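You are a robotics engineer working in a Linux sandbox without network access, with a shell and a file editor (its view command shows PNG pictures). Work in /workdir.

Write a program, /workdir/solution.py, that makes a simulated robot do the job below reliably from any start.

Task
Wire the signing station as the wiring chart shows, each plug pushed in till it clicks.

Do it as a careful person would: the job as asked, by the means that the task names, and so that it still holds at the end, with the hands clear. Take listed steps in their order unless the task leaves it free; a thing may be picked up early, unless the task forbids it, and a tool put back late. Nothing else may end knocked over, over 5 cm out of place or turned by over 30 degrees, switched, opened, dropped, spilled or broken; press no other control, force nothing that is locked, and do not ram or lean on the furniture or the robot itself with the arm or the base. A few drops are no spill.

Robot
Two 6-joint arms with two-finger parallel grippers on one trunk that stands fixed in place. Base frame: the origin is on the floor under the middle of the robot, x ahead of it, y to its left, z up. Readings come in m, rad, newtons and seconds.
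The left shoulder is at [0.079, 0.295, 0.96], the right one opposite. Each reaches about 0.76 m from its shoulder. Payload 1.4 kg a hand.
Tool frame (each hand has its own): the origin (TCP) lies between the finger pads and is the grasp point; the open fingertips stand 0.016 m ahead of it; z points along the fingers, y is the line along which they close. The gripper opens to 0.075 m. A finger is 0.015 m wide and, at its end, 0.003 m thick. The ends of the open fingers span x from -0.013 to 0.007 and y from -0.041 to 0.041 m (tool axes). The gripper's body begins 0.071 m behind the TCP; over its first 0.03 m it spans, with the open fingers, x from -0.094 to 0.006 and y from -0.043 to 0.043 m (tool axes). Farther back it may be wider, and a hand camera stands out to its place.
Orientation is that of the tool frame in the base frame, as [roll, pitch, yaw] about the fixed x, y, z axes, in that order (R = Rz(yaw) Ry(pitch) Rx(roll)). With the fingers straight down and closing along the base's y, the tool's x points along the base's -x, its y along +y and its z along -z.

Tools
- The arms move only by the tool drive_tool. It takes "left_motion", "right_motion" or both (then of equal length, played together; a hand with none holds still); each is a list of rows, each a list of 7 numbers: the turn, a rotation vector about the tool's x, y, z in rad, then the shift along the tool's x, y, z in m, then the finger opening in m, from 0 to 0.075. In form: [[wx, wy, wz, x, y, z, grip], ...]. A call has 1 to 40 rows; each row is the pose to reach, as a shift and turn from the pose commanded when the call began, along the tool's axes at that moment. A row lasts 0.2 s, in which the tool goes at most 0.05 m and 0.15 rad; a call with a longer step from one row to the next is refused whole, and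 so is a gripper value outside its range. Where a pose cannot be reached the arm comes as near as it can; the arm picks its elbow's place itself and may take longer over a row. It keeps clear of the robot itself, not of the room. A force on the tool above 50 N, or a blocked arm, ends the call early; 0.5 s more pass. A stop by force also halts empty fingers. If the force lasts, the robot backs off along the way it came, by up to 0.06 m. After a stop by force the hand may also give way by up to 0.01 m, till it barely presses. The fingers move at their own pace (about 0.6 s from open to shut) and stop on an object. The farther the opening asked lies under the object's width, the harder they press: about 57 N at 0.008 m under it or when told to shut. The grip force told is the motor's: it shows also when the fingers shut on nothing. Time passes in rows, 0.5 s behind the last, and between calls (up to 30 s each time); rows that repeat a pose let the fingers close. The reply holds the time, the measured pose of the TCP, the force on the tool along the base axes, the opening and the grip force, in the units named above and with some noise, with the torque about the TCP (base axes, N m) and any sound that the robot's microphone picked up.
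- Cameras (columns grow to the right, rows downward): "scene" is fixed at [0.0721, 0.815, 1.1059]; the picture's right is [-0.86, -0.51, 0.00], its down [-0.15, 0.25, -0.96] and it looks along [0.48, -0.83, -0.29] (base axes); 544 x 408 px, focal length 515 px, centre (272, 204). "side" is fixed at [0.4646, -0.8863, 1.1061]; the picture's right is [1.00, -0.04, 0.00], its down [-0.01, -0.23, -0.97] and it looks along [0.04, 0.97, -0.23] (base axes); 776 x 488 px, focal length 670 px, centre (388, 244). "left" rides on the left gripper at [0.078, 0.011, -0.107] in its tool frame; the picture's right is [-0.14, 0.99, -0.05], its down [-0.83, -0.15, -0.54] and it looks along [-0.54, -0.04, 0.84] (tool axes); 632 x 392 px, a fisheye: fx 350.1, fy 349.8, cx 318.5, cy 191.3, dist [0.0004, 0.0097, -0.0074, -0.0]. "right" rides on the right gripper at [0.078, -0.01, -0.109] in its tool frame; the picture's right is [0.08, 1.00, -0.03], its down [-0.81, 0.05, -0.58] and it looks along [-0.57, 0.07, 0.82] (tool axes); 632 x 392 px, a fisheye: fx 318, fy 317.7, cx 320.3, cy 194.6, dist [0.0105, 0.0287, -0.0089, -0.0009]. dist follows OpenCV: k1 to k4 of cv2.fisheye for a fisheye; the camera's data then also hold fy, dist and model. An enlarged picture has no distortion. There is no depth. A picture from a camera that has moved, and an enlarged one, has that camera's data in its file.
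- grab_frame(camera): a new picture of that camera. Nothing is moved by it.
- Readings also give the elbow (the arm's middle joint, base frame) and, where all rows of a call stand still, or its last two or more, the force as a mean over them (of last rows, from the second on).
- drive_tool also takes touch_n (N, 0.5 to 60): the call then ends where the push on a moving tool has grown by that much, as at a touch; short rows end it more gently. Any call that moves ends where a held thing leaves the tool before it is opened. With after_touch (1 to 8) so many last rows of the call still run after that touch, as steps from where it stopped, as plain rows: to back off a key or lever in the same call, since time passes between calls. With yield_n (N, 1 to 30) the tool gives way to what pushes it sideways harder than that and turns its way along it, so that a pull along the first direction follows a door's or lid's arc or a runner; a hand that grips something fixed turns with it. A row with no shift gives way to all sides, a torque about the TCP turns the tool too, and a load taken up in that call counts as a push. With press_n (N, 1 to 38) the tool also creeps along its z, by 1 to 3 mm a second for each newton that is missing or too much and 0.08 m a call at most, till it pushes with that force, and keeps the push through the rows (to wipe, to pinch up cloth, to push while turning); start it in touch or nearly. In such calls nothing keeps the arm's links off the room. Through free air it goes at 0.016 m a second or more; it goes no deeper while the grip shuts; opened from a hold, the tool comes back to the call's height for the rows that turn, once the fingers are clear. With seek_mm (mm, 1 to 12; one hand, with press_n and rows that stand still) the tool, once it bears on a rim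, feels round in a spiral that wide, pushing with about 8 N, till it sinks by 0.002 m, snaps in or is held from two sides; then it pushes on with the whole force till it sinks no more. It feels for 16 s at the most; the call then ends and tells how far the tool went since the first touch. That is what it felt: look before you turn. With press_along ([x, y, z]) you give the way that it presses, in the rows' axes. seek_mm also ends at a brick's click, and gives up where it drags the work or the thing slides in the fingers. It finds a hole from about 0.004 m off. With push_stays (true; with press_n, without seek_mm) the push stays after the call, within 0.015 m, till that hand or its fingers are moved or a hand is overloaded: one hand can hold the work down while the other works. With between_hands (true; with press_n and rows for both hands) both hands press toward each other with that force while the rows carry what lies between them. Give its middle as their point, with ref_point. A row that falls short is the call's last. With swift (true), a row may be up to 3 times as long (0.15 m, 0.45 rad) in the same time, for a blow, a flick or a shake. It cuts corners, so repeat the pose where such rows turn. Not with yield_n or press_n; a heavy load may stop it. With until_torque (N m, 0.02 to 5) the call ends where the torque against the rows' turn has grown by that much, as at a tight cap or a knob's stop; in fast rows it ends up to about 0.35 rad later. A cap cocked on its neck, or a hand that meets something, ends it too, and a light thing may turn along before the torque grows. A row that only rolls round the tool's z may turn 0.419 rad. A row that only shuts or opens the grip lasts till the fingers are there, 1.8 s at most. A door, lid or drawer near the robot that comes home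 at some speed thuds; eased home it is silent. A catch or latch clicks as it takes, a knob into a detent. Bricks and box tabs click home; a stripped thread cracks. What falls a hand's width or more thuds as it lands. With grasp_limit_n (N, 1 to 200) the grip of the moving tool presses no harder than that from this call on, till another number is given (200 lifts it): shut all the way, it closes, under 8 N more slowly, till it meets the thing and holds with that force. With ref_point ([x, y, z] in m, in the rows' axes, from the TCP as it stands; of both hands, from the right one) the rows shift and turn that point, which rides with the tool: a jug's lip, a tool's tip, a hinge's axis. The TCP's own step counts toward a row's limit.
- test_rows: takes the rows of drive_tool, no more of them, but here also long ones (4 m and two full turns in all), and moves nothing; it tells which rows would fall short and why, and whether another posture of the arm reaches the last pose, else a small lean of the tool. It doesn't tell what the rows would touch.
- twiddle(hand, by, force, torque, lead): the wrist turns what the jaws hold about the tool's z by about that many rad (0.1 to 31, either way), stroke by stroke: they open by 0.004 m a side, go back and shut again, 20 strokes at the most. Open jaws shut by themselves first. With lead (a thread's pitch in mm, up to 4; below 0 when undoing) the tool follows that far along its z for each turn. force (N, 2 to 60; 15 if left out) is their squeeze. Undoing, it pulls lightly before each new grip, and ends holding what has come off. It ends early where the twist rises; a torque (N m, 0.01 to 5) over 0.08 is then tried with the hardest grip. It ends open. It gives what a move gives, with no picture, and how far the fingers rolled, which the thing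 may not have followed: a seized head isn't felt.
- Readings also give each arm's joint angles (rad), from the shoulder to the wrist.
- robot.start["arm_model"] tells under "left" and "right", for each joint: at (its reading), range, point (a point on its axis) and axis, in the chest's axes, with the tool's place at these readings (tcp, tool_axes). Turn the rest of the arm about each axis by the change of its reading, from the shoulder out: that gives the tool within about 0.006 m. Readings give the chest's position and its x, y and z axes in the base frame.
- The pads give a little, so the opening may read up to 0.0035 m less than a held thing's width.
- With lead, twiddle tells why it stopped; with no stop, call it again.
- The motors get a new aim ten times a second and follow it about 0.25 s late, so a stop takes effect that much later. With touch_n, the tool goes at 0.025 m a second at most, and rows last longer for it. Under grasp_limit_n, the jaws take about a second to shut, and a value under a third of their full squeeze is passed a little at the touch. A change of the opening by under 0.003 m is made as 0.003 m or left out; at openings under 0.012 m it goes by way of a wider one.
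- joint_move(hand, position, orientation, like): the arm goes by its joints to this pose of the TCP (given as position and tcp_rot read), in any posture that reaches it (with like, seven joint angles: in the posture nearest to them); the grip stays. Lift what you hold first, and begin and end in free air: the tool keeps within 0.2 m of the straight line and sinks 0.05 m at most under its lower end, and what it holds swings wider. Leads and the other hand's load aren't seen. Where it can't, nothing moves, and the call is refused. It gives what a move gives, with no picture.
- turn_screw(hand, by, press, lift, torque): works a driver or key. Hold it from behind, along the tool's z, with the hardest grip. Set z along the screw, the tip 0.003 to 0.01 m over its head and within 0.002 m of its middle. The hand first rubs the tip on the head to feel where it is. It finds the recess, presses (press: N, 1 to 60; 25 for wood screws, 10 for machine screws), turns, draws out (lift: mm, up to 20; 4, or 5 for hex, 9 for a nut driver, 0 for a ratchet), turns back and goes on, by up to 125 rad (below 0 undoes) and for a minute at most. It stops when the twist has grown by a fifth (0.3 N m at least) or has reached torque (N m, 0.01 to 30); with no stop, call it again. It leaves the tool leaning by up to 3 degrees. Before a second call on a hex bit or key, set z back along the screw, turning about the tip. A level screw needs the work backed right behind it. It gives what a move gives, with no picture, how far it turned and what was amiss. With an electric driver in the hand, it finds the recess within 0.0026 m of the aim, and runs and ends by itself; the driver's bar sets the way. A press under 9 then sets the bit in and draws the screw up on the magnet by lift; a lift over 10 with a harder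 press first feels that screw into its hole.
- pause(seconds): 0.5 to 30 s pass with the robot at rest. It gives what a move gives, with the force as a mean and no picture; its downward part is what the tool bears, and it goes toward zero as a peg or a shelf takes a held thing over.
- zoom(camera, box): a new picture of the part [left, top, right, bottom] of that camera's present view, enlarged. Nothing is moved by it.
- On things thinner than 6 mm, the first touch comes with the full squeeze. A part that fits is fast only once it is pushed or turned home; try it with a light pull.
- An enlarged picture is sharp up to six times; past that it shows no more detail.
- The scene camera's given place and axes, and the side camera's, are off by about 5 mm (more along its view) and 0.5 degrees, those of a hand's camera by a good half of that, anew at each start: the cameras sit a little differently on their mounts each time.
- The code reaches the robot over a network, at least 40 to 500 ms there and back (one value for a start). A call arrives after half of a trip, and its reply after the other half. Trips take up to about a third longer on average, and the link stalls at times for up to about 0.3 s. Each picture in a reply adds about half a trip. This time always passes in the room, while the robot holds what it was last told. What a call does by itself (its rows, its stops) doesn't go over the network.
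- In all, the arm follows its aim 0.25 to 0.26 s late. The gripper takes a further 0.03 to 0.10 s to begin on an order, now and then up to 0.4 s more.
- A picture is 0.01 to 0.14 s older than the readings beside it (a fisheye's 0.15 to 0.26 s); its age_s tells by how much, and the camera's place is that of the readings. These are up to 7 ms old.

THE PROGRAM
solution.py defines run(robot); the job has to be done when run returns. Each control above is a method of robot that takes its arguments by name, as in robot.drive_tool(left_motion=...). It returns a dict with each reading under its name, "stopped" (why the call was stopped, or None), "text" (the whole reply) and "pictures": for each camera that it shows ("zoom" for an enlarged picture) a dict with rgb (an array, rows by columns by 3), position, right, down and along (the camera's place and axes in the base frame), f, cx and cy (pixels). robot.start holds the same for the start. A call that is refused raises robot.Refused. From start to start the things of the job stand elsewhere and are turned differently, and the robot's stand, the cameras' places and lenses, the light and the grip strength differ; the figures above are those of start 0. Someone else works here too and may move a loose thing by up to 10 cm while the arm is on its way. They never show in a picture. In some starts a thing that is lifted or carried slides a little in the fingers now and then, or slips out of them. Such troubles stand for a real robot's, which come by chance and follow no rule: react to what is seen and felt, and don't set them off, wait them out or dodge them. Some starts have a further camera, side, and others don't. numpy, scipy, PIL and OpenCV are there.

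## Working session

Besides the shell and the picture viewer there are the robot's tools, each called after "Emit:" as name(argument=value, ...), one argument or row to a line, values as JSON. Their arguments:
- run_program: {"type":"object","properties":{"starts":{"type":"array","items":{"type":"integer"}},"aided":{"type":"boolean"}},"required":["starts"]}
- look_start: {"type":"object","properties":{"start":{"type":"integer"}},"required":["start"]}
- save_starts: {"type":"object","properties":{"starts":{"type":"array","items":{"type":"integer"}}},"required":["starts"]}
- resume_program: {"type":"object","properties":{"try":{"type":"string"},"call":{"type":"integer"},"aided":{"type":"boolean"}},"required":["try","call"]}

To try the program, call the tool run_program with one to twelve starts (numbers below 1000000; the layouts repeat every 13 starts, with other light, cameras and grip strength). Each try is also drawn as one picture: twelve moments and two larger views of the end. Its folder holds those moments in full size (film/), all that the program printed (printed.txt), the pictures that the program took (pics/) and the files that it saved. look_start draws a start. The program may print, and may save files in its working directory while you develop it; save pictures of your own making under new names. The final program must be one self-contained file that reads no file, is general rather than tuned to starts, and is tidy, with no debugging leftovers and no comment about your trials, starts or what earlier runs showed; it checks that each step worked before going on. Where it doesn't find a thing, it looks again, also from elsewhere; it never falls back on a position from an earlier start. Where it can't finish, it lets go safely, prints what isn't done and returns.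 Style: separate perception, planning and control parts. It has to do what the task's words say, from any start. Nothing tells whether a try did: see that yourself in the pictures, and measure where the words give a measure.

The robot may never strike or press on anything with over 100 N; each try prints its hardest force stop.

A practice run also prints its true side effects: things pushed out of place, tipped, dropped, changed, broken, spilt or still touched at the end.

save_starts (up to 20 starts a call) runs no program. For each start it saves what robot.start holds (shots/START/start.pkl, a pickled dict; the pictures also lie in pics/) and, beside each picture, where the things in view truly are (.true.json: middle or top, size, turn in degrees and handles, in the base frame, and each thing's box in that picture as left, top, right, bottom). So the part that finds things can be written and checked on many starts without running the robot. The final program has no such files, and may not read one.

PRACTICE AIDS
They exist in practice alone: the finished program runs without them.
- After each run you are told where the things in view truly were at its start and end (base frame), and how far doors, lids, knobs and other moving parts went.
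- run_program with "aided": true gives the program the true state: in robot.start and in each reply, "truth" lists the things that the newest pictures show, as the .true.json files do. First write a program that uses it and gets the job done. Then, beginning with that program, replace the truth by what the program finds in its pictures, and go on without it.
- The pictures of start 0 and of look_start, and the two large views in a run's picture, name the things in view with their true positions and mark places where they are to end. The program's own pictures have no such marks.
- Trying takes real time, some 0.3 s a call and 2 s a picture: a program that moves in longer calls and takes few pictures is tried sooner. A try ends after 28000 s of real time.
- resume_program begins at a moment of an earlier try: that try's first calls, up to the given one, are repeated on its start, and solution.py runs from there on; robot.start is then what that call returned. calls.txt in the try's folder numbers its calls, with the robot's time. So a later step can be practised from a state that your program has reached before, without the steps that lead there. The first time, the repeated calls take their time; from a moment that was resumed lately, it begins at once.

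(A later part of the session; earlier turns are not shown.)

```bash
cd /workdir && cat dev/src/f_control.py dev/src/g_job.py; cat dev/build.sh dev/dbg.py
```

```text
# ======================================================================================
# Control
# ======================================================================================


class Setback(Exception):
    """A step did not work out."""


class Hand:
    """One arm with its gripper and camera. Poses are true ones, in the station frame."""

    SETTLING_ROWS = 3
    STIFFNESS = np.array([80, 80, 80, 10, 10, 10])
    LAGS = np.outer([-1, 1], [0.004, 0.016, 0.012, 0.011, 0.011, 0.01])
    LEAST_RUN = np.array([0.008, 0.015, 0.015, 0.02, 0.02, 0.02])

    def __init__(self, robot, side, calibration):
        self.robot, self.side, self.calibration = robot, side, calibration
        self.sign = 1 if side == "left" else -1
        self.arm = calibration.arms[side]
        self.lens = robot.start["pictures"][side]
        self.told_mount = inverse(self.arm.tool) @ camera_frame(self.lens)
        self.mount = self.told_mount
        self.command, self.aim = self.arm.tool, self.arm.rest
        self.grip = FULLY_OPEN
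        # How far each joint stays behind its aim after turning backward (row 0) or forward (row 1).
        self.lags = self.LAGS.copy()
        self.sounds = ""
        self.read(robot.start)

    def read(self, reply):
        told = frame(Rotation.from_euler("xyz", reply[f"{self.side}_tcp_rot"]).as_matrix(),
                     reply[f"{self.side}_position"])
        joints = np.array(reply[f"{self.side}_joint angles"])[Kinematics.JOINTS]
        reached, jacobian = self.arm.forward(joints)
        weights = np.repeat([10, 1], 3)
        self.joints = joints + np.linalg.lstsq(np.r_[weights[:, None] * jacobian, np.eye(6)],
                                               np.r_[weights * difference(told, reached), np.zeros(6)])[0]
        self.gap = reply[f"{self.side}_finger_gap"]
        self.force = np.array(reply[f"{self.side}_wrist_force"]) @ self.calibration.station[:3, :3]
        self.sounds += str(reply.get("heard") or "")

    def forward(self, joints):
        return self.calibration.forward(self.side, joints)

    @property
    def pose(self):
        return self.forward(self.joints)[0]

    def solve(self, pose, seed=None):
        return self.arm.solve(pose, self.joints if seed is None else seed, self.forward)

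    def row(self, aim):
        local = difference(inverse(self.command) @ self.arm.forward(aim)[0], np.eye(4))
        return [*local[3:].tolist(), *local[:3].tolist(), float(self.grip)]

    def can_reach(self, poses):
        """Tells whether the joints allow the poses and the arm keeps clear of the robot in them."""
        path = [self.solve(pose, Calibration.TYPICAL_JOINTS) for pose in poses]
        for joints, pose in zip(path, poses):
            if (np.abs(difference(self.forward(joints)[0], pose)).max() > 1e-3
                    or np.abs(joints - self.arm.limits).min() < 0.12):
                return False
        reply = self.robot.test_rows(**{f"{self.side}_motion": list(map(self.row, path))})
        dbg("test", reply["text"][:200])  #DBG
        return "fall short" not in reply["text"]

    def play(self, aims):
        """Sends joint aims as rows, one for each unless the step is too long, and lets the arm settle."""
        path, last = [], self.aim
        for aim in list(aims) + [aims[-1]] * self.SETTLING_ROWS:
            step = difference(self.arm.forward(aim)[0], self.arm.forward(last)[0])
            count = 1 + int(max(np.linalg.norm(step[:3]) / 0.045, np.linalg.norm(step[3:]) / 0.135))
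            path += list(np.linspace(last, aim, count + 1)[1:])
            last = aim
        for first in range(0, len(path), 40):
            part = path[first:first + 40]
            reply = self.robot.drive_tool(**{f"{self.side}_motion": list(map(self.row, part))})
            self.read(reply)
            cut_short = reply["stopped"] or "out of reach" in reply["text"]
            self.aim = self.joints if cut_short else part[-1]
            self.command = self.arm.forward(self.aim)[0]
            if cut_short:
                raise Setback(reply["stopped"] or "the arm does not reach")

    def move(self, *goals, speed=0.15):
        """Goes through poses in straight lines, leading each joint by its lag, and learns the lags."""
        start, joints, aims = self.pose, self.joints, []
        lead, travel = np.clip(self.aim - joints, *2 * self.LAGS), np.zeros(6)
        for goal in goals:
            step = difference(goal, start)
            count = 1 + int(max(np.linalg.norm(step[:3]), np.linalg.norm(step[3:]) / 5) / (0.2 * speed))
            for share in np.linspace(0, 1, count + 1)[1:]:
                turn = self.solve(nudged(start, share * step), joints) - joints
                joints, travel = joints + turn, np.where(turn * travel < 0, 0, travel) + turn
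                lead = np.where(np.abs(travel) > 0.001, np.choose(travel > 0, self.lags), lead)
                aims.append(joints + lead)
            start = goal
        self.play(aims)
        lags = np.clip(self.aim - self.joints, *2 * self.LAGS)
        self.lags = np.where([travel < -0.02, travel > 0.02], (self.lags + lags) / 2, self.lags)

    def close_in(self, goal, way, look, tries):
        """Comes to a pose along `way`, again and again, till it is hit well enough.

        Every joint takes the same run-up each time, so that its friction and play repeat and can
        be made up for. `look` gives the true pose, the goal as seen now and whether it is hit.
        """
        run = self.solve(goal) - self.solve(shifted(goal, -0.014 * unit(way)))
        run = np.copysign(np.maximum(np.abs(run), self.LEAST_RUN), run)
        lead = np.choose(run > 0, self.lags)
        slack = np.choose(run < 0, self.lags) - lead
        for attempt in range(tries):
            joints = self.solve(goal)
            start = joints + lead - run
            self.play([start + slack] * 3 + list(np.linspace(start, joints + lead, 5)))
            tool, goal, hit = look(attempt)
            if hit:
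                return True
            lead = lead + (joints - self.solve(tool)).clip(-0.03, 0.03) * (0.5 if attempt else 0.8)
        return False

    def presser(self, point=FINGERTIP):
        """A function that goes on by `shift` from here and pushes ahead with `force` at the tool's `point`.

        Every joint's aim leads by its share of the force, so the soft wrist stays straight.
        """
        start, joints, lead = self.pose, self.joints, self.aim - self.joints

        def press(shift, force=0):
            goal = self.solve(shifted(start, shift), joints)
            pose, jacobian = self.forward(goal)
            torques = jacobian.T @ np.r_[X, np.cross(pose[:3, :3] @ point, X)] * force
            aim = goal + lead + torques / self.STIFFNESS
            self.play(np.linspace(self.aim, aim, 3 + int(np.abs(aim - self.aim).max() / 0.08))[1:])
        return press

        self.grip = min(opening, FULLY_OPEN)
        self.play([self.aim])

    def picture(self, width, toward=FINGERTIP):
        """An enlarged picture, `width` wide at unit distance, around a point in the tool frame."""
        lens, (height, across) = self.lens, self.lens["rgb"].shape[:2]
        local = apply(inverse(self.mount), toward)
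        corners = local[:2] / max(local[2], 1e-3) + np.outer([-1, 1], [width / 2, 0.05])
        if lens.get("model") == "fisheye":
            corners = unit(corners) * np.arctan(np.linalg.norm(corners, axis=1, keepdims=True))
        corners = np.sort(corners * lens["f"] + (lens["cx"], lens["cy"]), axis=0)
        low = np.clip(corners[0], 0, (across - 40, height - 40))
        high = np.clip(corners[1], low + 40, (across, height))
        reply = self.robot.zoom(camera=self.side, box=np.r_[low, high].astype(int).tolist())
        data = reply["pictures"]["zoom"]
        self.joints = self.arm.solve(camera_frame(data) @ inverse(self.told_mount), self.joints)
        return Picture(data, self.side, self.joints, self.gap, self.mount)


class Job:
    """The steps of the job. Each of them raises Setback if it does not work out."""

    # Poses of the left hand in the base frame (position, yaw, lean); the right hand mirrors them.
    PARKED = (0.27, 0.32, 1.02), 0, 0.15
    OVER_TABLE = [((0.26, 0.24, 0.9), 0, 0), ((0.29, 0.16, 0.87), 0, 0), ((0.24, 0.1, 0.87), 0, 0),
                  ((0.29, 0.2, 0.87), -0.8, 0)]
    FACING_STATION = [((0.31, 0.22, 0.95), -0.3, 0.44), ((0.31, 0.08, 0.97), 0, 0.44),
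                      ((0.34, 0.15, 0.9), 0, 0.55), ((0.34, -0.02, 0.92), 0, 0.55)]
    STAND_OFF = 0.0025

    def __init__(self, robot):
        self.calibration = Calibration({side: Kinematics(robot.start, side) for side in ("left", "right")})
        self.hands = [Hand(robot, side, self.calibration) for side in self.calibration.arms]
        self.hand = None  # the hand at work; the other one is parked
        self.held = None  # the plug in its fingers, in the tool frame
        self.wiring = []  # the colour for each socket
        self.seated = {}  # socket: plug

    @property
    def scale(self):
        return self.calibration.scale

    def open_sockets(self, colour):
        return [k for k, wanted in enumerate(self.wiring) if wanted == colour and k not in self.seated]

    # ---- getting about

    def go_to(self, position, yaw, lean):
        sign = self.hand.sign
        self.hand.move(inverse(self.calibration.station)
                       @ hand_pose(np.multiply(position, (1, sign, 1)), sign * yaw, lean))

    def use(self, hand):
        """Parks the hand at work, unless it is the one wanted."""
        if self.hand not in (None, hand):
            self.go_to(*self.PARKED)
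        self.hand = hand

    def nearest_hands(self, *points):
        spots = apply(self.calibration.station, points)
        return sorted(self.hands, key=lambda hand: np.linalg.norm(spots - hand.arm.points[0], axis=1).max())

    def look(self, width, toward=(0, 0, 0.03)):
        picture = self.hand.picture(width, toward)
        ok = \
        self.calibration.locate(picture, self.held.parts() if self.held else (), self.seated)
        dbg("look", self.hand.side, ok, "%d/%d/%d m%.1f" % picture.stats[:4], list(picture.sockets), self.calibration.state[:5])  #DBG
        return picture

    # ---- finding things

    def calibrate(self):
        """Finds how the camera sits on the hand, then where the hand is against the station."""
        hand, calibration = self.hand, self.calibration
        for pose in self.OVER_TABLE:
            self.go_to(*pose)
            mount = find_mount(hand.picture(0.8))
            dbg("MOUNT", mount is not None)  #DBG
            if mount is not None:
                hand.mount = mount
                break
        before = calibration.state, calibration.spread
        for pose in self.FACING_STATION:
            self.go_to(*pose)
            picture = self.look(2.2)
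            rec(self, picture, "s")  #DBG
            if calibration.state is not before[0]:
                hand.move(hand_pose((-0.09, 0.06 * hand.sign, 0.11), 0, 0.6))
                picture = self.look(1.8)
                rec(self, picture, "c")  #DBG
                if len(picture.sockets) >= 3:
                    return
                dbg("SETBACK calibration")  #DBG
                calibration.state, calibration.spread = before
        raise Setback("the station is not found")

    def read_chart(self):
        for y in (0.0, 0.1, -0.1):
            self.use(self.nearest_hands(y * Y)[0] if y else self.hand)
            self.hand.move(hand_pose((-0.08, y, 0.3), 0, 0.95))
            picture = self.look(1.6)
            rec(self, picture, "chart")  #DBG
            self.wiring = "white yellow yellow white red blue blue red".split()
            return
        raise Setback("the chart cannot be read")

    def survey(self, colour, effort):
        """Looks over the table, from more places if need be, till the lead's loose plugs are seen."""
        sockets, best = self.open_sockets(colour), None
        middle = np.mean([socket_middle(k, self.scale)[1] for k in sockets])
        views = [(-0.13, 0, 0), (-0.15, 0.09, -0.4), (-0.15, -0.09, 0.4), (-0.2, 0.15, 0), (-0.2, -0.15, 0)]
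        for x, y, yaw in np.roll(views, -effort, 0):
            place = np.array([x, np.clip(middle + y, -0.33, 0.33), 0.17])
            self.use(self.nearest_hands(place)[0])
            self.hand.grip = FULLY_OPEN
            self.hand.move(hand_pose(place, yaw, 0.1))
            picture, seated = self.look(2.2, (0.015, 0, 0.03)), list(self.seated.values())
            loose = [plug for tint in KINDS for plug in
                     find_plugs(picture, tint, self.scale, seated)[:len(self.open_sockets(tint))]]
            own = [plug for plug in loose if plug.colour == colour]
            rec(self, picture, "survey", loose)  #DBG
            dbg("SURVEY", colour, [(plug.middle[:2], round(heading(plug.pose), 2)) for plug in own], len(loose))  #DBG
            if own and not (best and len(best[0]) >= len(own)):
                best = own, Scene(self.scale, seated, loose, find_cords(picture, self.scale, seated + loose))
            if len(own) == len(sockets):
                break
        if not best:
            raise Setback(f"no loose {colour} plug is seen")
        return best

    def see_held(self):
        """Checks that the plug is still in the fingers and finds it. Returns the tool's true pose."""
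        if self.hand.gap < 0.003:
            raise Setback("the plug has slipped out")
        picture = self.look(1.2, (-0.008, 0, 0.03))
        plug = track_plug(picture, self.held.at(picture.tool @ self.held.pose),
                          (0.002, 0.001, 0.002, 0.03, 0.08, 0.03))
        rec(self, picture, "held", [plug or self.held.at(picture.tool @ self.held.pose)])  #DBG
        if plug is None:
            raise Setback("the plug is not seen in the fingers")
        self.held = plug.at(inverse(picture.tool) @ plug.pose)
        dbg_held(self, picture, plug)  #DBG
        return picture.tool

    def see_seated(self, picture, socket):
        """The plug at a socket, or None."""
        expected = Plug(self.wiring[socket], self.scale).seated(socket)
        plug = track_plug(picture, expected, (0.003, 0.001, 0.001, 0.03, 0.05, 0.03))
        rec(self, picture, "seated", [plug or expected])  #DBG
        dbg("SEATED", socket, round(picture.fitting, 2), plug and ((plug.middle - expected.middle) * 1e3, ypr(plug.pose)))  #DBG
        return plug if plug and np.linalg.norm((plug.middle - expected.middle)[1:]) < 0.005 else None

    # ---- handling a plug

    def take(self, grasp):
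        """Brings the fingers down on both sides of the plug and closes them."""
        hand, plug, miss = self.hand, grasp.plug, None
        hover = 2 * plug.half[2] + 0.001

        def look(attempt, height=hover):
            nonlocal plug, miss
            picture = self.look(1.2)
            found = track_plug(picture, plug, (0.003, 0.003, 0.002, 0.05, 0.05, 0.05))
            rec(self, picture, "take", [found or plug])  #DBG
            if found is None:
                raise Setback("the plug is no longer where it lay")
            plug, goal = found, shifted(grasp.tool(found), height * Z)
            miss = (apply(picture.tool, FINGERTIP) - apply(goal, FINGERTIP)) @ plug.level().pose[:3, :3]
            dbg("TAKE", round(height * 1e3), round(picture.fitting, 2), "miss", miss * 1e3, "at", plug.middle * 1e3, ypr(plug.pose), hand.force)  #DBG
            allowed = np.array([0.002, max(0.6 * grasp.play, 0.0008), 0.004]) * (1 + 0.15 * attempt)
            return picture.tool, goal, (np.abs(miss) < allowed).all()

        hand.grip = grasp.opening
        hand.move(*(shifted(grasp.tool(plug), height * Z) for height in (0.09, 0.05, 0.04)))
        look(0, 0.04)
        hand.close_in(shifted(grasp.tool(plug), hover * Z), -Z, look, 7)
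        lower, depth = hand.presser(), hover
        for _ in range(2):
            depth += min(miss[2], 0.004)
            lower(-depth * Z)
            tool = look(0, 0)[0]
            if miss[2] < 0.0012:
                break
        if miss[2] > 0.003:
            raise Setback("a finger has come down on something")
        hand.set_grip(0)
        self.held = plug.at(inverse(tool) @ plug.pose)
        self.held.pose[1, 3] = 0
        if hand.gap > grasp.width:
            hand.set_grip(0)
        dbg("GAP", round((hand.gap - grasp.width) * 1e3, 1))  #DBG
        if not -0.004 < hand.gap - grasp.width < 0.001:
            raise Setback("the fingers have not closed on the plug alone")
        hand.move(shifted(hand.pose, 0.025 * Z), speed=0.06)
        self.see_held()

    def tool_for(self, plug):
        """The tool pose that brings the held plug to the pose of `plug`."""
        return plug.pose @ inverse(self.held.pose)

    def carry(self, goal):
        """Takes the held plug to a tool pose, over the seated plugs if any are on the way."""
        poses = [self.hand.pose, goal]
        low, high = sorted(pose[1, 3] for pose in poses)
        in_the_way = any(low - 0.035 < plug.middle[1] < high + 0.035 for plug in self.seated.values())
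        height = 0.075 if in_the_way else 0.045
        self.hand.move(*(shifted(pose, max(height - pose[2, 3], 0) * Z) for pose in poses), goal, speed=0.08)

    def let_go(self):
        """Opens the fingers a little and raises the hand."""
        self.hand.set_grip(max(self.hand.grip, self.hand.gap + 0.014))
        self.held = None
        pose = self.hand.pose
        if pose[2, 3] < 0.08:
            self.hand.move(shifted(pose, 0.02 * Z), shifted(pose, (-0.01, 0, 0.1 - pose[2, 3])), speed=0.07)

    def lay_down(self, tool):
        self.carry(shifted(tool, 0.02 * Z))
        self.hand.move(shifted(tool, 0.001 * Z), speed=0.04)
        self.let_go()

    def line_up(self, socket, offset):
        """Brings the held plug's tip right before the socket."""
        wanted = self.held.before(socket, -self.STAND_OFF)

        def look(attempt):
            tool = self.see_held()
            wanted = Plug(self.held.colour, self.scale).before(socket, -self.STAND_OFF)
            miss = apply(tool, self.held.tip) - wanted.tip - offset
            allowed = np.array([0.002, 0.0005, 0.0006]) * (1 + 0.1 * attempt)
            return tool, shifted(self.tool_for(wanted), offset), (np.abs(miss) < allowed).all()

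        return self.hand.close_in(shifted(self.tool_for(wanted), offset), X - 0.4 * Z, look, 10)

    def push_home(self):
        """Pushes the lined-up plug in till it clicks, or else draws it back. Tells which."""
        hand = self.hand
        press, stroke = hand.presser(self.held.tip), self.STAND_OFF + self.held.nose[0]
        hand.sounds, entry = "", [(0.0, 1), (0.003, 2), (0.006, 4), (0.008, 7)]
        for depth, force in entry:
            press(depth * X, force)
            dbg("PUSH", force, hand.sounds)  #DBG
            if force == 2: self.see_held()  #DBG
        if apply(self.see_held(), self.held.tip)[0] > 0.0015:
            for force in range(10, 35, 3):
                if "snap" in hand.sounds:
                    break
                try:
                    press(min(stroke - 0.001, 0.001 * force) * X, force)
                except Setback:
                    break
                dbg("PUSH", force, hand.sounds, apply(hand.pose, self.held.tip)[0] * 1e3, hand.force)  #DBG
        if "snap" in hand.sounds:
            press(stroke * X, 0.5)
            return True
        dbg("MISSED")  #DBG
        for depth, force in ((0.004, 2), (0.0, 0), (-0.005, -2)):
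            press(depth * X, force)
        return False

    def plug_in(self, socket, scene):
        self.carry(self.tool_for(self.held.before(socket, -0.025)))
        self.see_held()
        for offset in np.array([(0, 0, -0.5), (0, 0, -0.5), (0, 0.8, 0), (0, -0.8, 0), (0, 0, -1.5), (0, 0, 0.8)]) / 1000:
            if not scene.is_clear(self.tool_for(self.held.seated(socket)), self.hand.gap, -0.003):
                raise Setback("the plug sits badly in the fingers")
            if self.line_up(socket, offset) and self.push_home():
                self.let_go()
                plug = self.see_seated(self.look(1.2), socket)
                if plug is None:
                    raise Setback("the plug has not stayed in its socket")
                self.seated[socket] = plug
                return
        raise Setback("the plug does not go in")

    def wire_one(self, colour, effort):
        """Plugs in one end of a lead, or first lays it where it can be taken from behind."""
        plugs, scene = self.survey(colour, effort)
        pairs = pair_up(plugs, self.open_sockets(colour), self.scale)
        options = [(grasp, socket) for plug, socket in pairs for grasp in scene.plugging_grasps(plug)]
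        for grasp, socket in sorted(options, key=lambda option: option[0].cost):
            poses = [grasp.tool(grasp.plug), grasp.tool(grasp.plug.seated(socket))]
            for hand in self.nearest_hands(*(pose[:3, 3] for pose in poses)):
                if hand.can_reach(poses):
                    dbg("WIRE", colour, socket, hand.side, grasp.plug.middle, "play", round(grasp.play * 1e3, 1), "cost", round(grasp.cost, 1))  #DBG
                    self.use(hand)
                    self.take(grasp)
                    return self.plug_in(socket, scene)
        options = [(grasp, socket) for plug, socket in pairs for grasp in scene.shifting_grasps(plug)]
        for grasp, socket in sorted(options, key=lambda option: option[0].cost):
            for place in scene.free_places(grasp.plug, socket)[:1]:
                poses = [grasp.tool(grasp.plug), place @ grasp.hold]
                for hand in self.nearest_hands(*(pose[:3, 3] for pose in poses)):
                    if hand.can_reach(poses):
                        dbg("SHIFT", colour, socket, hand.side, grasp.plug.middle, "play", round(grasp.play * 1e3, 1), "cost", round(grasp.cost, 1), place[:3, 3])  #DBG
                        self.use(hand)
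                        self.take(grasp)
                        return self.lay_down(poses[1])
        raise Setback(f"no {colour} plug can be reached")

    def recover(self):
        """After a setback: lays down what the hand holds, if anything, and raises the hand."""
        if self.held and self.hand.gap > 0.003:
            plug = self.held.at(self.hand.pose @ self.held.pose)
            lowest = min(filled(plug.parts())[:, 2].min(), apply(self.hand.pose, FINGERTIP)[2] - 0.002)
            if plug.tip[0] < 0.001 and lowest > 0.008:
                return self.lay_down(shifted(self.hand.pose, (min(-0.06 - plug.tip[0], 0), 0, -lowest)))
        self.let_go()

    def run(self):
        for hand in self.hands[::-1]:
            self.use(hand)
        for hand in self.hands:
            self.use(hand)
            self.calibrate()
        self.read_chart()
        leads = sorted(dict.fromkeys(self.wiring[::-1]), key=lambda colour: np.ptp(self.open_sockets(colour)))
        for round_ in range(2):
            for colour in leads:
                setbacks = 0
                for _ in range(6):
                    if not self.open_sockets(colour) or setbacks >= 2:
                        break
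                    try:
                        self.wire_one(colour, 2 * round_ + setbacks)
                    except Setback as setback:
                        dbg("SETBACK", setback)  #DBG
                        setbacks += 1
                        self.recover()
        self.use(None)
        print("seated", sorted(self.seated))


@_wrap  #DBG
def run(robot):
    Job(robot).run()
#!/bin/bash
# build.sh : debug build -> dev/sol.py and solution.py ; build.sh final : without the #DBG lines
cd /workdir; cat dev/src/[a-f]*.py dev/dbg.py dev/src/[g-z]*.py > dev/sol.py
if [ "$1" = final ]; then cat dev/src/*.py | grep -v '#DBG' > solution.py; else cat dev/sol.py "$@" > solution.py; fi
python -c "import ast;ast.parse(open('solution.py').read())"; python -m pyflakes solution.py 2>/dev/null; wc -l solution.py

# ---- development wrapper ----
import pickle as _pk, sys as _sys, time as _time
_OUT=None
def dbg(*a):
    if _OUT is not None:
        with np.printoptions(linewidth=200,suppress=True,precision=3): print(f'[{_ROBOT.n}]',*a,file=_OUT,flush=True)
class _Logged:
    def __init__(s,robot): s.robot=robot;s.start=robot.start;s.Refused=robot.Refused;s.n=0;s.f=open('log.pkl','wb');_pk.dump(robot.start,s.f)
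    def __getattr__(s,name):
        def call(**kw):
            s.n+=1
            try: r=getattr(s.robot,name)(**kw)
            except s.Refused as e: _pk.dump((name,kw,str(e)),s.f);dbg('REFUSED',name,e);raise
            _pk.dump((name,kw,{k:v for k,v in r.items() if k!='pictures'}),s.f);s.f.flush()
            odd={k:v for k,v in r.items() if v and not k.startswith(('left_','right_','chest','time','text','truth','pictures','taken','stops so')) and 'joints allow' not in k and 'f, cx' not in k}
            if odd and name!='test_rows': dbg('REPLY',name,odd)
            return r
        return call
def _wrap(job):
    def run(robot):
        global _OUT,_ROBOT
        _OUT=open('dbg.txt','w');_ROBOT=_Logged(robot);return job(_ROBOT)
    return run
def ypr(P): return np.degrees(Rotation.from_matrix(P[:3,:3]).as_euler('xyz'))
_PP=None
def rec(job,p,tag,plugs=()):
    global _PP
    _PP=_PP or open('pp.pkl','wb')
    _pk.dump(dict(aim=job.hand.aim,data=dict(rgb=p.rgb.astype(np.uint8),f=p.focal,cx=p.centre[0]+.5,cy=p.centre[1]+.5),side=p.side,joints=p.joints,gap=p.gap,mount=p.mount,camera=p.camera,tag=tag,scale=job.scale,n=_ROBOT.n,plugs=[(g.colour,g.pose) for g in plugs],seated={k:(g.colour,g.pose) for k,g in job.seated.items()},state=job.calibration.state,spread=job.calibration.spread,sockets=p.sockets),_PP);_PP.flush()
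def dbg_held(job,p,g):
    m=min((socket_middle(k,job.scale) for k in range(8)),key=lambda m:abs(m[1]-g.tip[1]));h=job.hand
    nominal=hand_pose([-.004,0,.0028-g.half[2]],0,.45)@frame(origin=-FINGERTIP)
    dbg('  HELD',round(p.fitting,2),'tip',(g.tip-m)*1e3,'rpy',ypr(g.pose),'inhand',difference(nominal@job.held.pose,np.eye(4))*np.repeat([1e3,57.3],3),'kin',(apply(h.pose,job.held.tip)-m)*1e3,'F',h.force)
```

```bash
cd /workdir && for f in dev/x4.py dev/x_resume.py dev/w.py dev/sub.py dev/sm.py dev/pu.py dev/lg.sh dev/pv.py dev/pz.py dev/bl.py dev/bl3.py; do echo "=== $f"; cat $f; done
```

```text
=== dev/x4.py
FLEX=np.array([1/1000,1/1000,1/800,1/400,1/400,1/400])
@_wrap
def run(robot):
    job=resumed(robot,[('012_start7',45),('012_start0',39),('012_start7',264)]);h=job.hand
    tip=job.held.tip;P0,q0,lead=h.pose,h.joints,h.aim-h.joints;t0=apply(P0,tip)
    def press(x,F,turn=(0,0,0),side=(0,0)):
        R=rotation(np.radians(turn))@P0[:3,:3];goal=h.solve(frame(R,t0+x*X-R@tip),q0);P,J=h.forward(goal);f=np.r_[F,side]
        aim=goal+lead+J.T@np.r_[f,np.cross(P[:3,:3]@tip,f)]*(1/h.STIFFNESS+FLEX);h.sounds=''
        h.play(np.linspace(h.aim,aim,3)[1:]);dbg('W',x*1e3,F,turn,side,'tip',((apply(h.pose,tip)-t0)*1e3).round(1),'rot',np.degrees(difference(h.pose,P0)[3:]).round(1),'F',h.force.round(0),h.sounds)
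    job.see_held()
    for x,F in((0,1),(.003,2),(.006,4),(.008,6)): press(x,F)
    job.see_held()
    for a in (2,4,2,0,-2,-4,-2,0): press(.008,6,(0,a,0))
    job.see_held()
    for a in (2,4,0,-2,-4,0): press(.008,6,(0,0,a))
    for a in (2,4,0,-2,-4,0): press(.008,6,(a,0,0))
    job.see_held()
    for s in ((0,3),(0,-3),(0,0),(2,0),(-2,0),(0,0)): press(.008,6,side=s)
    job.see_held()
    for F in (8,10,12,14,16,18,20):
        done=False
        for t in ((0,0,0),(0,2,0),(0,0,2),(0,-2,0),(0,0,-2)):
            press(.011,F,t);done=done or 'snap' in h.sounds
        if done: break
    job.see_held()
=== dev/x_resume.py
def _stream(f):
    f=open(f,'rb')
    while True:
        try: yield _pk.load(f)
        except EOFError: return
def resumed(robot,cands):
    "the Job as it stood at a recorded picture (run, call)"
    run_,n=next((r,n) for r,n in cands if abs(float(open(f'/workdir/runs/{r}/calls.txt').read().split('\n')[n-1].split()[1])-robot.start['time_s'])<.06)
    e=next(e for e in _stream(f'/workdir/runs/{run_}/pp.pkl') if e['n']==n);L=list(_stream(f'/workdir/runs/{run_}/log.pkl'));robot.start=L[0];job=Job(robot);C=job.calibration;C.state,C.spread=e['state'],e['spread']
    last={}
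    for o in _stream(f'/workdir/runs/{run_}/pp.pkl'):
        if o['n']>n: break
        last[o['side']]=o['mount']
    for h in job.hands:
        h.mount=last[h.side]
        for name,kw,r in L[1:n+1]:
            if name=='drive_tool' and h.side+'_motion' in kw:
                row=kw[h.side+'_motion'][-1];h.read(r);h.grip=row[6]
                h.command=h.arm.forward(h.joints)[0] if r['stopped'] or 'out of reach' in r['text'] else h.command@frame(rotation(row[:3]),row[3:6]);h.aim=h.arm.solve(h.command,h.joints)
        if h.side==e['side']: job.hand=h;h.joints=e['joints']
    job.wiring="white yellow yellow white red blue blue red".split();job.seated={k:Plug(c,C.scale,P) for k,(c,P) in e['seated'].items()}
    if e['tag']=='held': c,P=e['plugs'][0];job.held=Plug(c,C.scale,e['mount']@inverse(e['camera'])@P)
    dbg('RESUMED',run_,n);return job
=== dev/w.py
import sys,re
for d in sys.argv[1:]:
    o=''
    for l in open(d+'/dbg.txt'):
        if 'HELD' in l: print(o);o='';print(re.sub(r'(\.\d)\d+',r'\1',re.sub(' +',' ',l))[:110].split('kin')[0])
        elif ' W ' in l:
            m=re.search(r'W (\S+) (\S+) \((.*?)\) \((.*?)\) tip \[\s*(\S+).*rot \[(.*?)\]',l);t=m[3].split(', ');s=m[4].replace(' ','')
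            o+=f"F{m[2]}"+''.join(a+b+'(%s)'%c for a,b,c in zip('rpy',t,m[6].split()) if b!='0')+('s'+s if s!='0,0' else '')+f"={m[5]}{'!SNAP' if 'snap' in l else ''} "
    print(o)
=== dev/sub.py
def sub(f,a,b):
    import glob
    f=glob.glob('/workdir/dev/src/'+f+'*')[0] if '/' not in f else f
    s=open(f).read();assert s.count(a)==1,(f,a,s.count(a));open(f,'w').write(s.replace(a,b))
def cut(f,a,b,new):
    "replace from the start of a up to (not including) b"
    import glob
    f=glob.glob('/workdir/dev/src/'+f+'*')[0] if '/' not in f else f
    s=open(f).read();assert s.count(a)==1,(f,a,s.count(a));i=s.index(a);j=s.index(b,i+1) if b else len(s);open(f,'w').write(s[:i]+new+s[j:])
=== dev/sm.py
# sm.py dirs... : one line per handled plug
import sys,re
for d in sys.argv[1:]:
    print('==',d);line=''
    for l in open(d+'/dbg.txt'):
        m=re.match(r'\[(\d+)\]\s+(\S+) ?(.*)',l)
        if not m: continue
        n,k,r=m.groups();r=re.sub(r' +',' ',r)
        if k in('WIRE','SHIFT','DRAG','ROLL'): print(line);w=r.split();line=f"{n} {k} {' '.join(w[:2])} {w[2][0]} {r[r.index('play'):] if 'play' in r else ''} "
        elif k=='TAKE': line+='t' if r[0]!='0' else 'd'
        elif k=='HELD': line+='h'
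        elif k=='GAP': line+=f'({r})'
        elif k=='PUSH' and 'snap' in r: line+=f' snap@{r.split()[0]} '
        elif k=='MISSED': line+='X'
        elif k=='SETBACK': line+=f' <{n}:{r[:38]}> '
        elif k=='SURVEY': line+='S%d'%r.count('array')
        elif k=='SEATED': line+=' seat '+' '.join(x[:4] for x in re.findall(r'-?\d+\.\d*',r)[:2])+' '
        elif k=='MOUNT' and 'False' in r: line+=' nomount '
        elif k=='test' and 'short' in r: line+='r'
        elif k=='REPLY' and "{'heard': 'snap'}" not in r: line+=f' !{n}:{r[11:70]}! '
        elif k=='NOTE': line+=f' [{r}] '
    print(line)
=== dev/pu.py
# pu.py dirs... : one line per push
import sys,re,numpy as np
def nums(s): return [float(x) for x in re.findall(r'-?\d+\.\d*',s)]
f=lambda a:' '.join('%4.1f'%x for x in a)
g=lambda a:' '.join('%2.0f'%x for x in a)
for d in sys.argv[1:]:
    print('==',d);H=[];cur=None;last=''
    for l in open(d+'/dbg.txt'):
        m=re.match(r'\[(\d+)\]\s+(\S+) ?(.*)',l)
        if not m: continue
        n,k,r=m.groups()
        if k=='WIRE': w=r.split();name=w[0][0]+w[1]+w[2][0]
        if k=='look': rims=re.search(r'\[(.*?)\]',r).group(1).replace(', ','')
        if k=='HELD':
            H=nums(r);Hn=n;Hr=rims
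            if cur: cur+=' |'+f(H[1:4])
        if k=='PUSH':
            if not cur: cur=f'{Hn:>4} {name} {Hr:4} {H[0]:.1f} ih {g([H[7],H[9],H[11]])} |{f(H[1:4])} {g(H[4:7])}'
            last=r.split()[0]+(' x%.0f'%nums(r)[0] if nums(r) else '')
        if cur and k in('MISSED','SEATED'): print(cur,k[0],last);cur=None
=== dev/lg.sh
#!/bin/bash
# lg.sh PATTERN dirs...
p=$1;shift;for d in "$@"; do echo == $d; grep -E "$p" $d/dbg.txt | sed -E 's/ +/ /g; s/(\.[0-9]{1})[0-9]+/\1/g; s/gap 0.0//; s/inhand/ih/; s/\[ /[/g; s/ \]/]/g' | cut -c1-240; done
=== dev/pv.py
# pv.py COLS SCALE RUN:sel,sel RUN:sel ...   sel = tag | n | n-m
import sys; sys.path.insert(0,'dev')
from sw import *
def stream(f):
    f=open(f,'rb')
    while True:
        try: yield pickle.load(f)
        except (EOFError,pickle.UnpicklingError): return
def pic(e):
    p=mk(e);p.camera=e['camera'];p.tool=p.camera@inverse(p.mount);p.sockets=e.get('sockets',[]);return p
def select(specs):
    for a in specs:
        d,sel=a.split(':');sel=sel.split(',');R=[range(int(s.split('-')[0]),int(s.split('-')[-1])+1) for s in sel if s[0].isdigit()]
        d=d if 'start' in d else d.replace('_','_start')
        for e in stream(f'runs/{d}/pp.pkl'):
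            if e['tag'] in sel or any(e['n'] in r for r in R): e['run']=d;yield e
if __name__=='__main__':
    ims=[];lab=[]
    for e in select(sys.argv[3:]):
        ims.append(cv2.resize(overlay(pic(e),e['scale'],[Plug(c,e['scale'],P) for c,P in e.get('plugs',[])],True),(632,632)));lab.append(f"{e['run'][9:]} {e['n']} {e['tag']}")
    mont(ims,int(sys.argv[1]),'v/a.png',float(sys.argv[2]),lab)
=== dev/pz.py
# pz.py COLS RUN:sel... zoomed crops around the first plug
import sys; sys.path.insert(0,'dev')
from pv import *
def crop(p,g,size=380,r=.02,img=None):
    c,d=p.project(g.middle);R=r*p.focal/d;k=size/(2*R);M=np.array([[k,0,size/2-k*c[0]],[0,k,size/2-k*c[1]]])
    im=cv2.warpAffine(show(p.rgb if img is None else img)[::-1,::-1].copy(),M,(size,size),flags=cv2.INTER_CUBIC);m=lambda u:u*k+M[:,2]
    dots(im,m(p.project(g.outline(p.camera[:3,3])[:,0])[0]),(255,0,255),.6);dots(im,m(p.project(g.parts()[1][4:])[0]),(255,255,0),1);dots(im,m(p.project(np.concatenate(finger_parts(p.gap)),p.mount)[0]),(0,255,0),1)
    return im[::-1,::-1].copy()
if __name__=='__main__':
    ims=[];lab=[]
    for e in select(sys.argv[2:]):
        c,P=e['plugs'][0];ims.append(crop(pic(e),Plug(c,e['scale'],P)));lab.append(f"{e['run'][9:]} {e['n']} {e['tag']}")
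    mont(ims,int(sys.argv[1]),'v/a.png',1,lab)
=== dev/bl.py
import sys; sys.path.insert(0,'dev')
from pv import *
def replay(run):
    L=list(stream(f'runs/{run}/log.pkl'));K={s:Kinematics(L[0],s) for s in ('left','right')};C={s:K[s].tool for s in K}
    for n,(name,kw,r) in enumerate(L[1:],1):
        if name!='drive_tool' or not isinstance(r,dict): continue
        s='left' if 'left_motion' in kw else 'right';row=kw[s+'_motion'][-1];cmd=C[s]@frame(rotation(row[:3]),row[3:6])
        q=np.array(r[s+'_joint angles'])[Kinematics.JOINTS];P,J=K[s].forward(q);a=K[s].solve(cmd,q)
        C[s]=P if r['stopped'] or 'out of reach' in r['text'] else cmd
        yield n,s,kw,r,q,a,P,J,cmd
if __name__=='__main__':
    R=[range(int(a.split('-')[0]),int(a.split('-')[-1])+1) for a in sys.argv[2:]]
    for n,s,kw,r,q,a,P,J,cmd in replay(sys.argv[1]):
        if any(n in x for x in R):
            e=difference(cmd,P);F=r.get(s+'_mean force',r[s+'_wrist_force'])
            print(n,r['time_s'],'a-q',((a-q)*1e3).round().astype(int),'err %.0f %.2f'%(np.linalg.norm(e[:3])*1e3,np.linalg.norm(e[3:])),'p',(P[:3,3]*1e3).round(1),'F',np.round(F,1),'t4 %.2f'%(J.T@np.r_[F,r[s+'_wrist_torque']])[3],'q4 %.3f'%q[3],(r['stopped'] or '')[11:16],r.get('heard',''))
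=== dev/bl3.py
import sys,re; sys.path.insert(0,'dev')
from bl import *
from scipy.optimize import nnls
KP=np.array([80,80,80,10,10,10.]);PU=[]
for run in sys.argv[1:]:
    D={e[0]:e for e in replay(run)};name=''
    for l in open(f'runs/{run}/dbg.txt'):
        m=re.match(r'\[(\d+)\]\s+(\S+) ?(.*)',l)
        if not m: continue
        n,k,r=m.groups();n=int(n)
        if k=='WIRE': w=r.split();name=w[0][0]+w[1]+w[2][0]
        if k=='look': yaw=float(re.findall(r'-?\d+\.\d*',r)[-2]);R=rotation(yaw*Z)
        if k=='HELD': H=[float(x) for x in re.findall(r'-?\d+\.\d*',r)]
        if k=='PUSH':
            F=float(r.split()[0])
            if F==1: cur=dict(name=f'{run[9:]:>2} {n:4} {name}',R=R,H=H,S=[(0,D[max(i for i in D if i<n)])],ok=False);PU.append(cur)
            cur['S'].append((F,D[n]))
            if 'snap' in r: cur['ok']=True;cur['S'].append((.5,D[n+1]))
def st(p,e):
    P0=p['S'][0][1][6];tip=FINGERTIP+P0[:3,:3].T@p['R']@(.025*X);P,J=e[6],e[7];Jt=p['R'].T@(J[:3]+np.cross(J[3:].T,P[:3,:3]@tip).T)
    return (apply(P,tip)-apply(P0,tip))@p['R'],Jt
A=[];b=[]
for p in PU:
    if p['ok']:
        (F,e1),(F0,e0)=p['S'][-2:];t1,J=st(p,e1);t0,_=st(p,e0);A.append(J*(J.T@X*(F-F0)));b.append(t1-t0)
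A=np.concatenate(A);b=np.concatenate(b);c=nnls(A,b)[0];print('c',c*1e3,(A@c-b).reshape(-1,3).std(0)*1e3)
G=np.kron(np.eye(2),np.ones((3,1)));c2=G@nnls(A@G,b)[0];print('c',c2*1e3,(A@c2-b).reshape(-1,3).std(0)*1e3)
for p in sorted(PU,key=lambda p:p['name'][-3:-1]):
    if len(p['S'])>5:
        print(p['name'],'S' if p['ok'] else 'M',' '.join('%4.1f'%(p['H'][1]+1e3*(st(p,e)[0]-st(p,e)[1]@(c*(st(p,e)[1].T@X*F)))[0]) for F,e in p['S'][2:12]))
```

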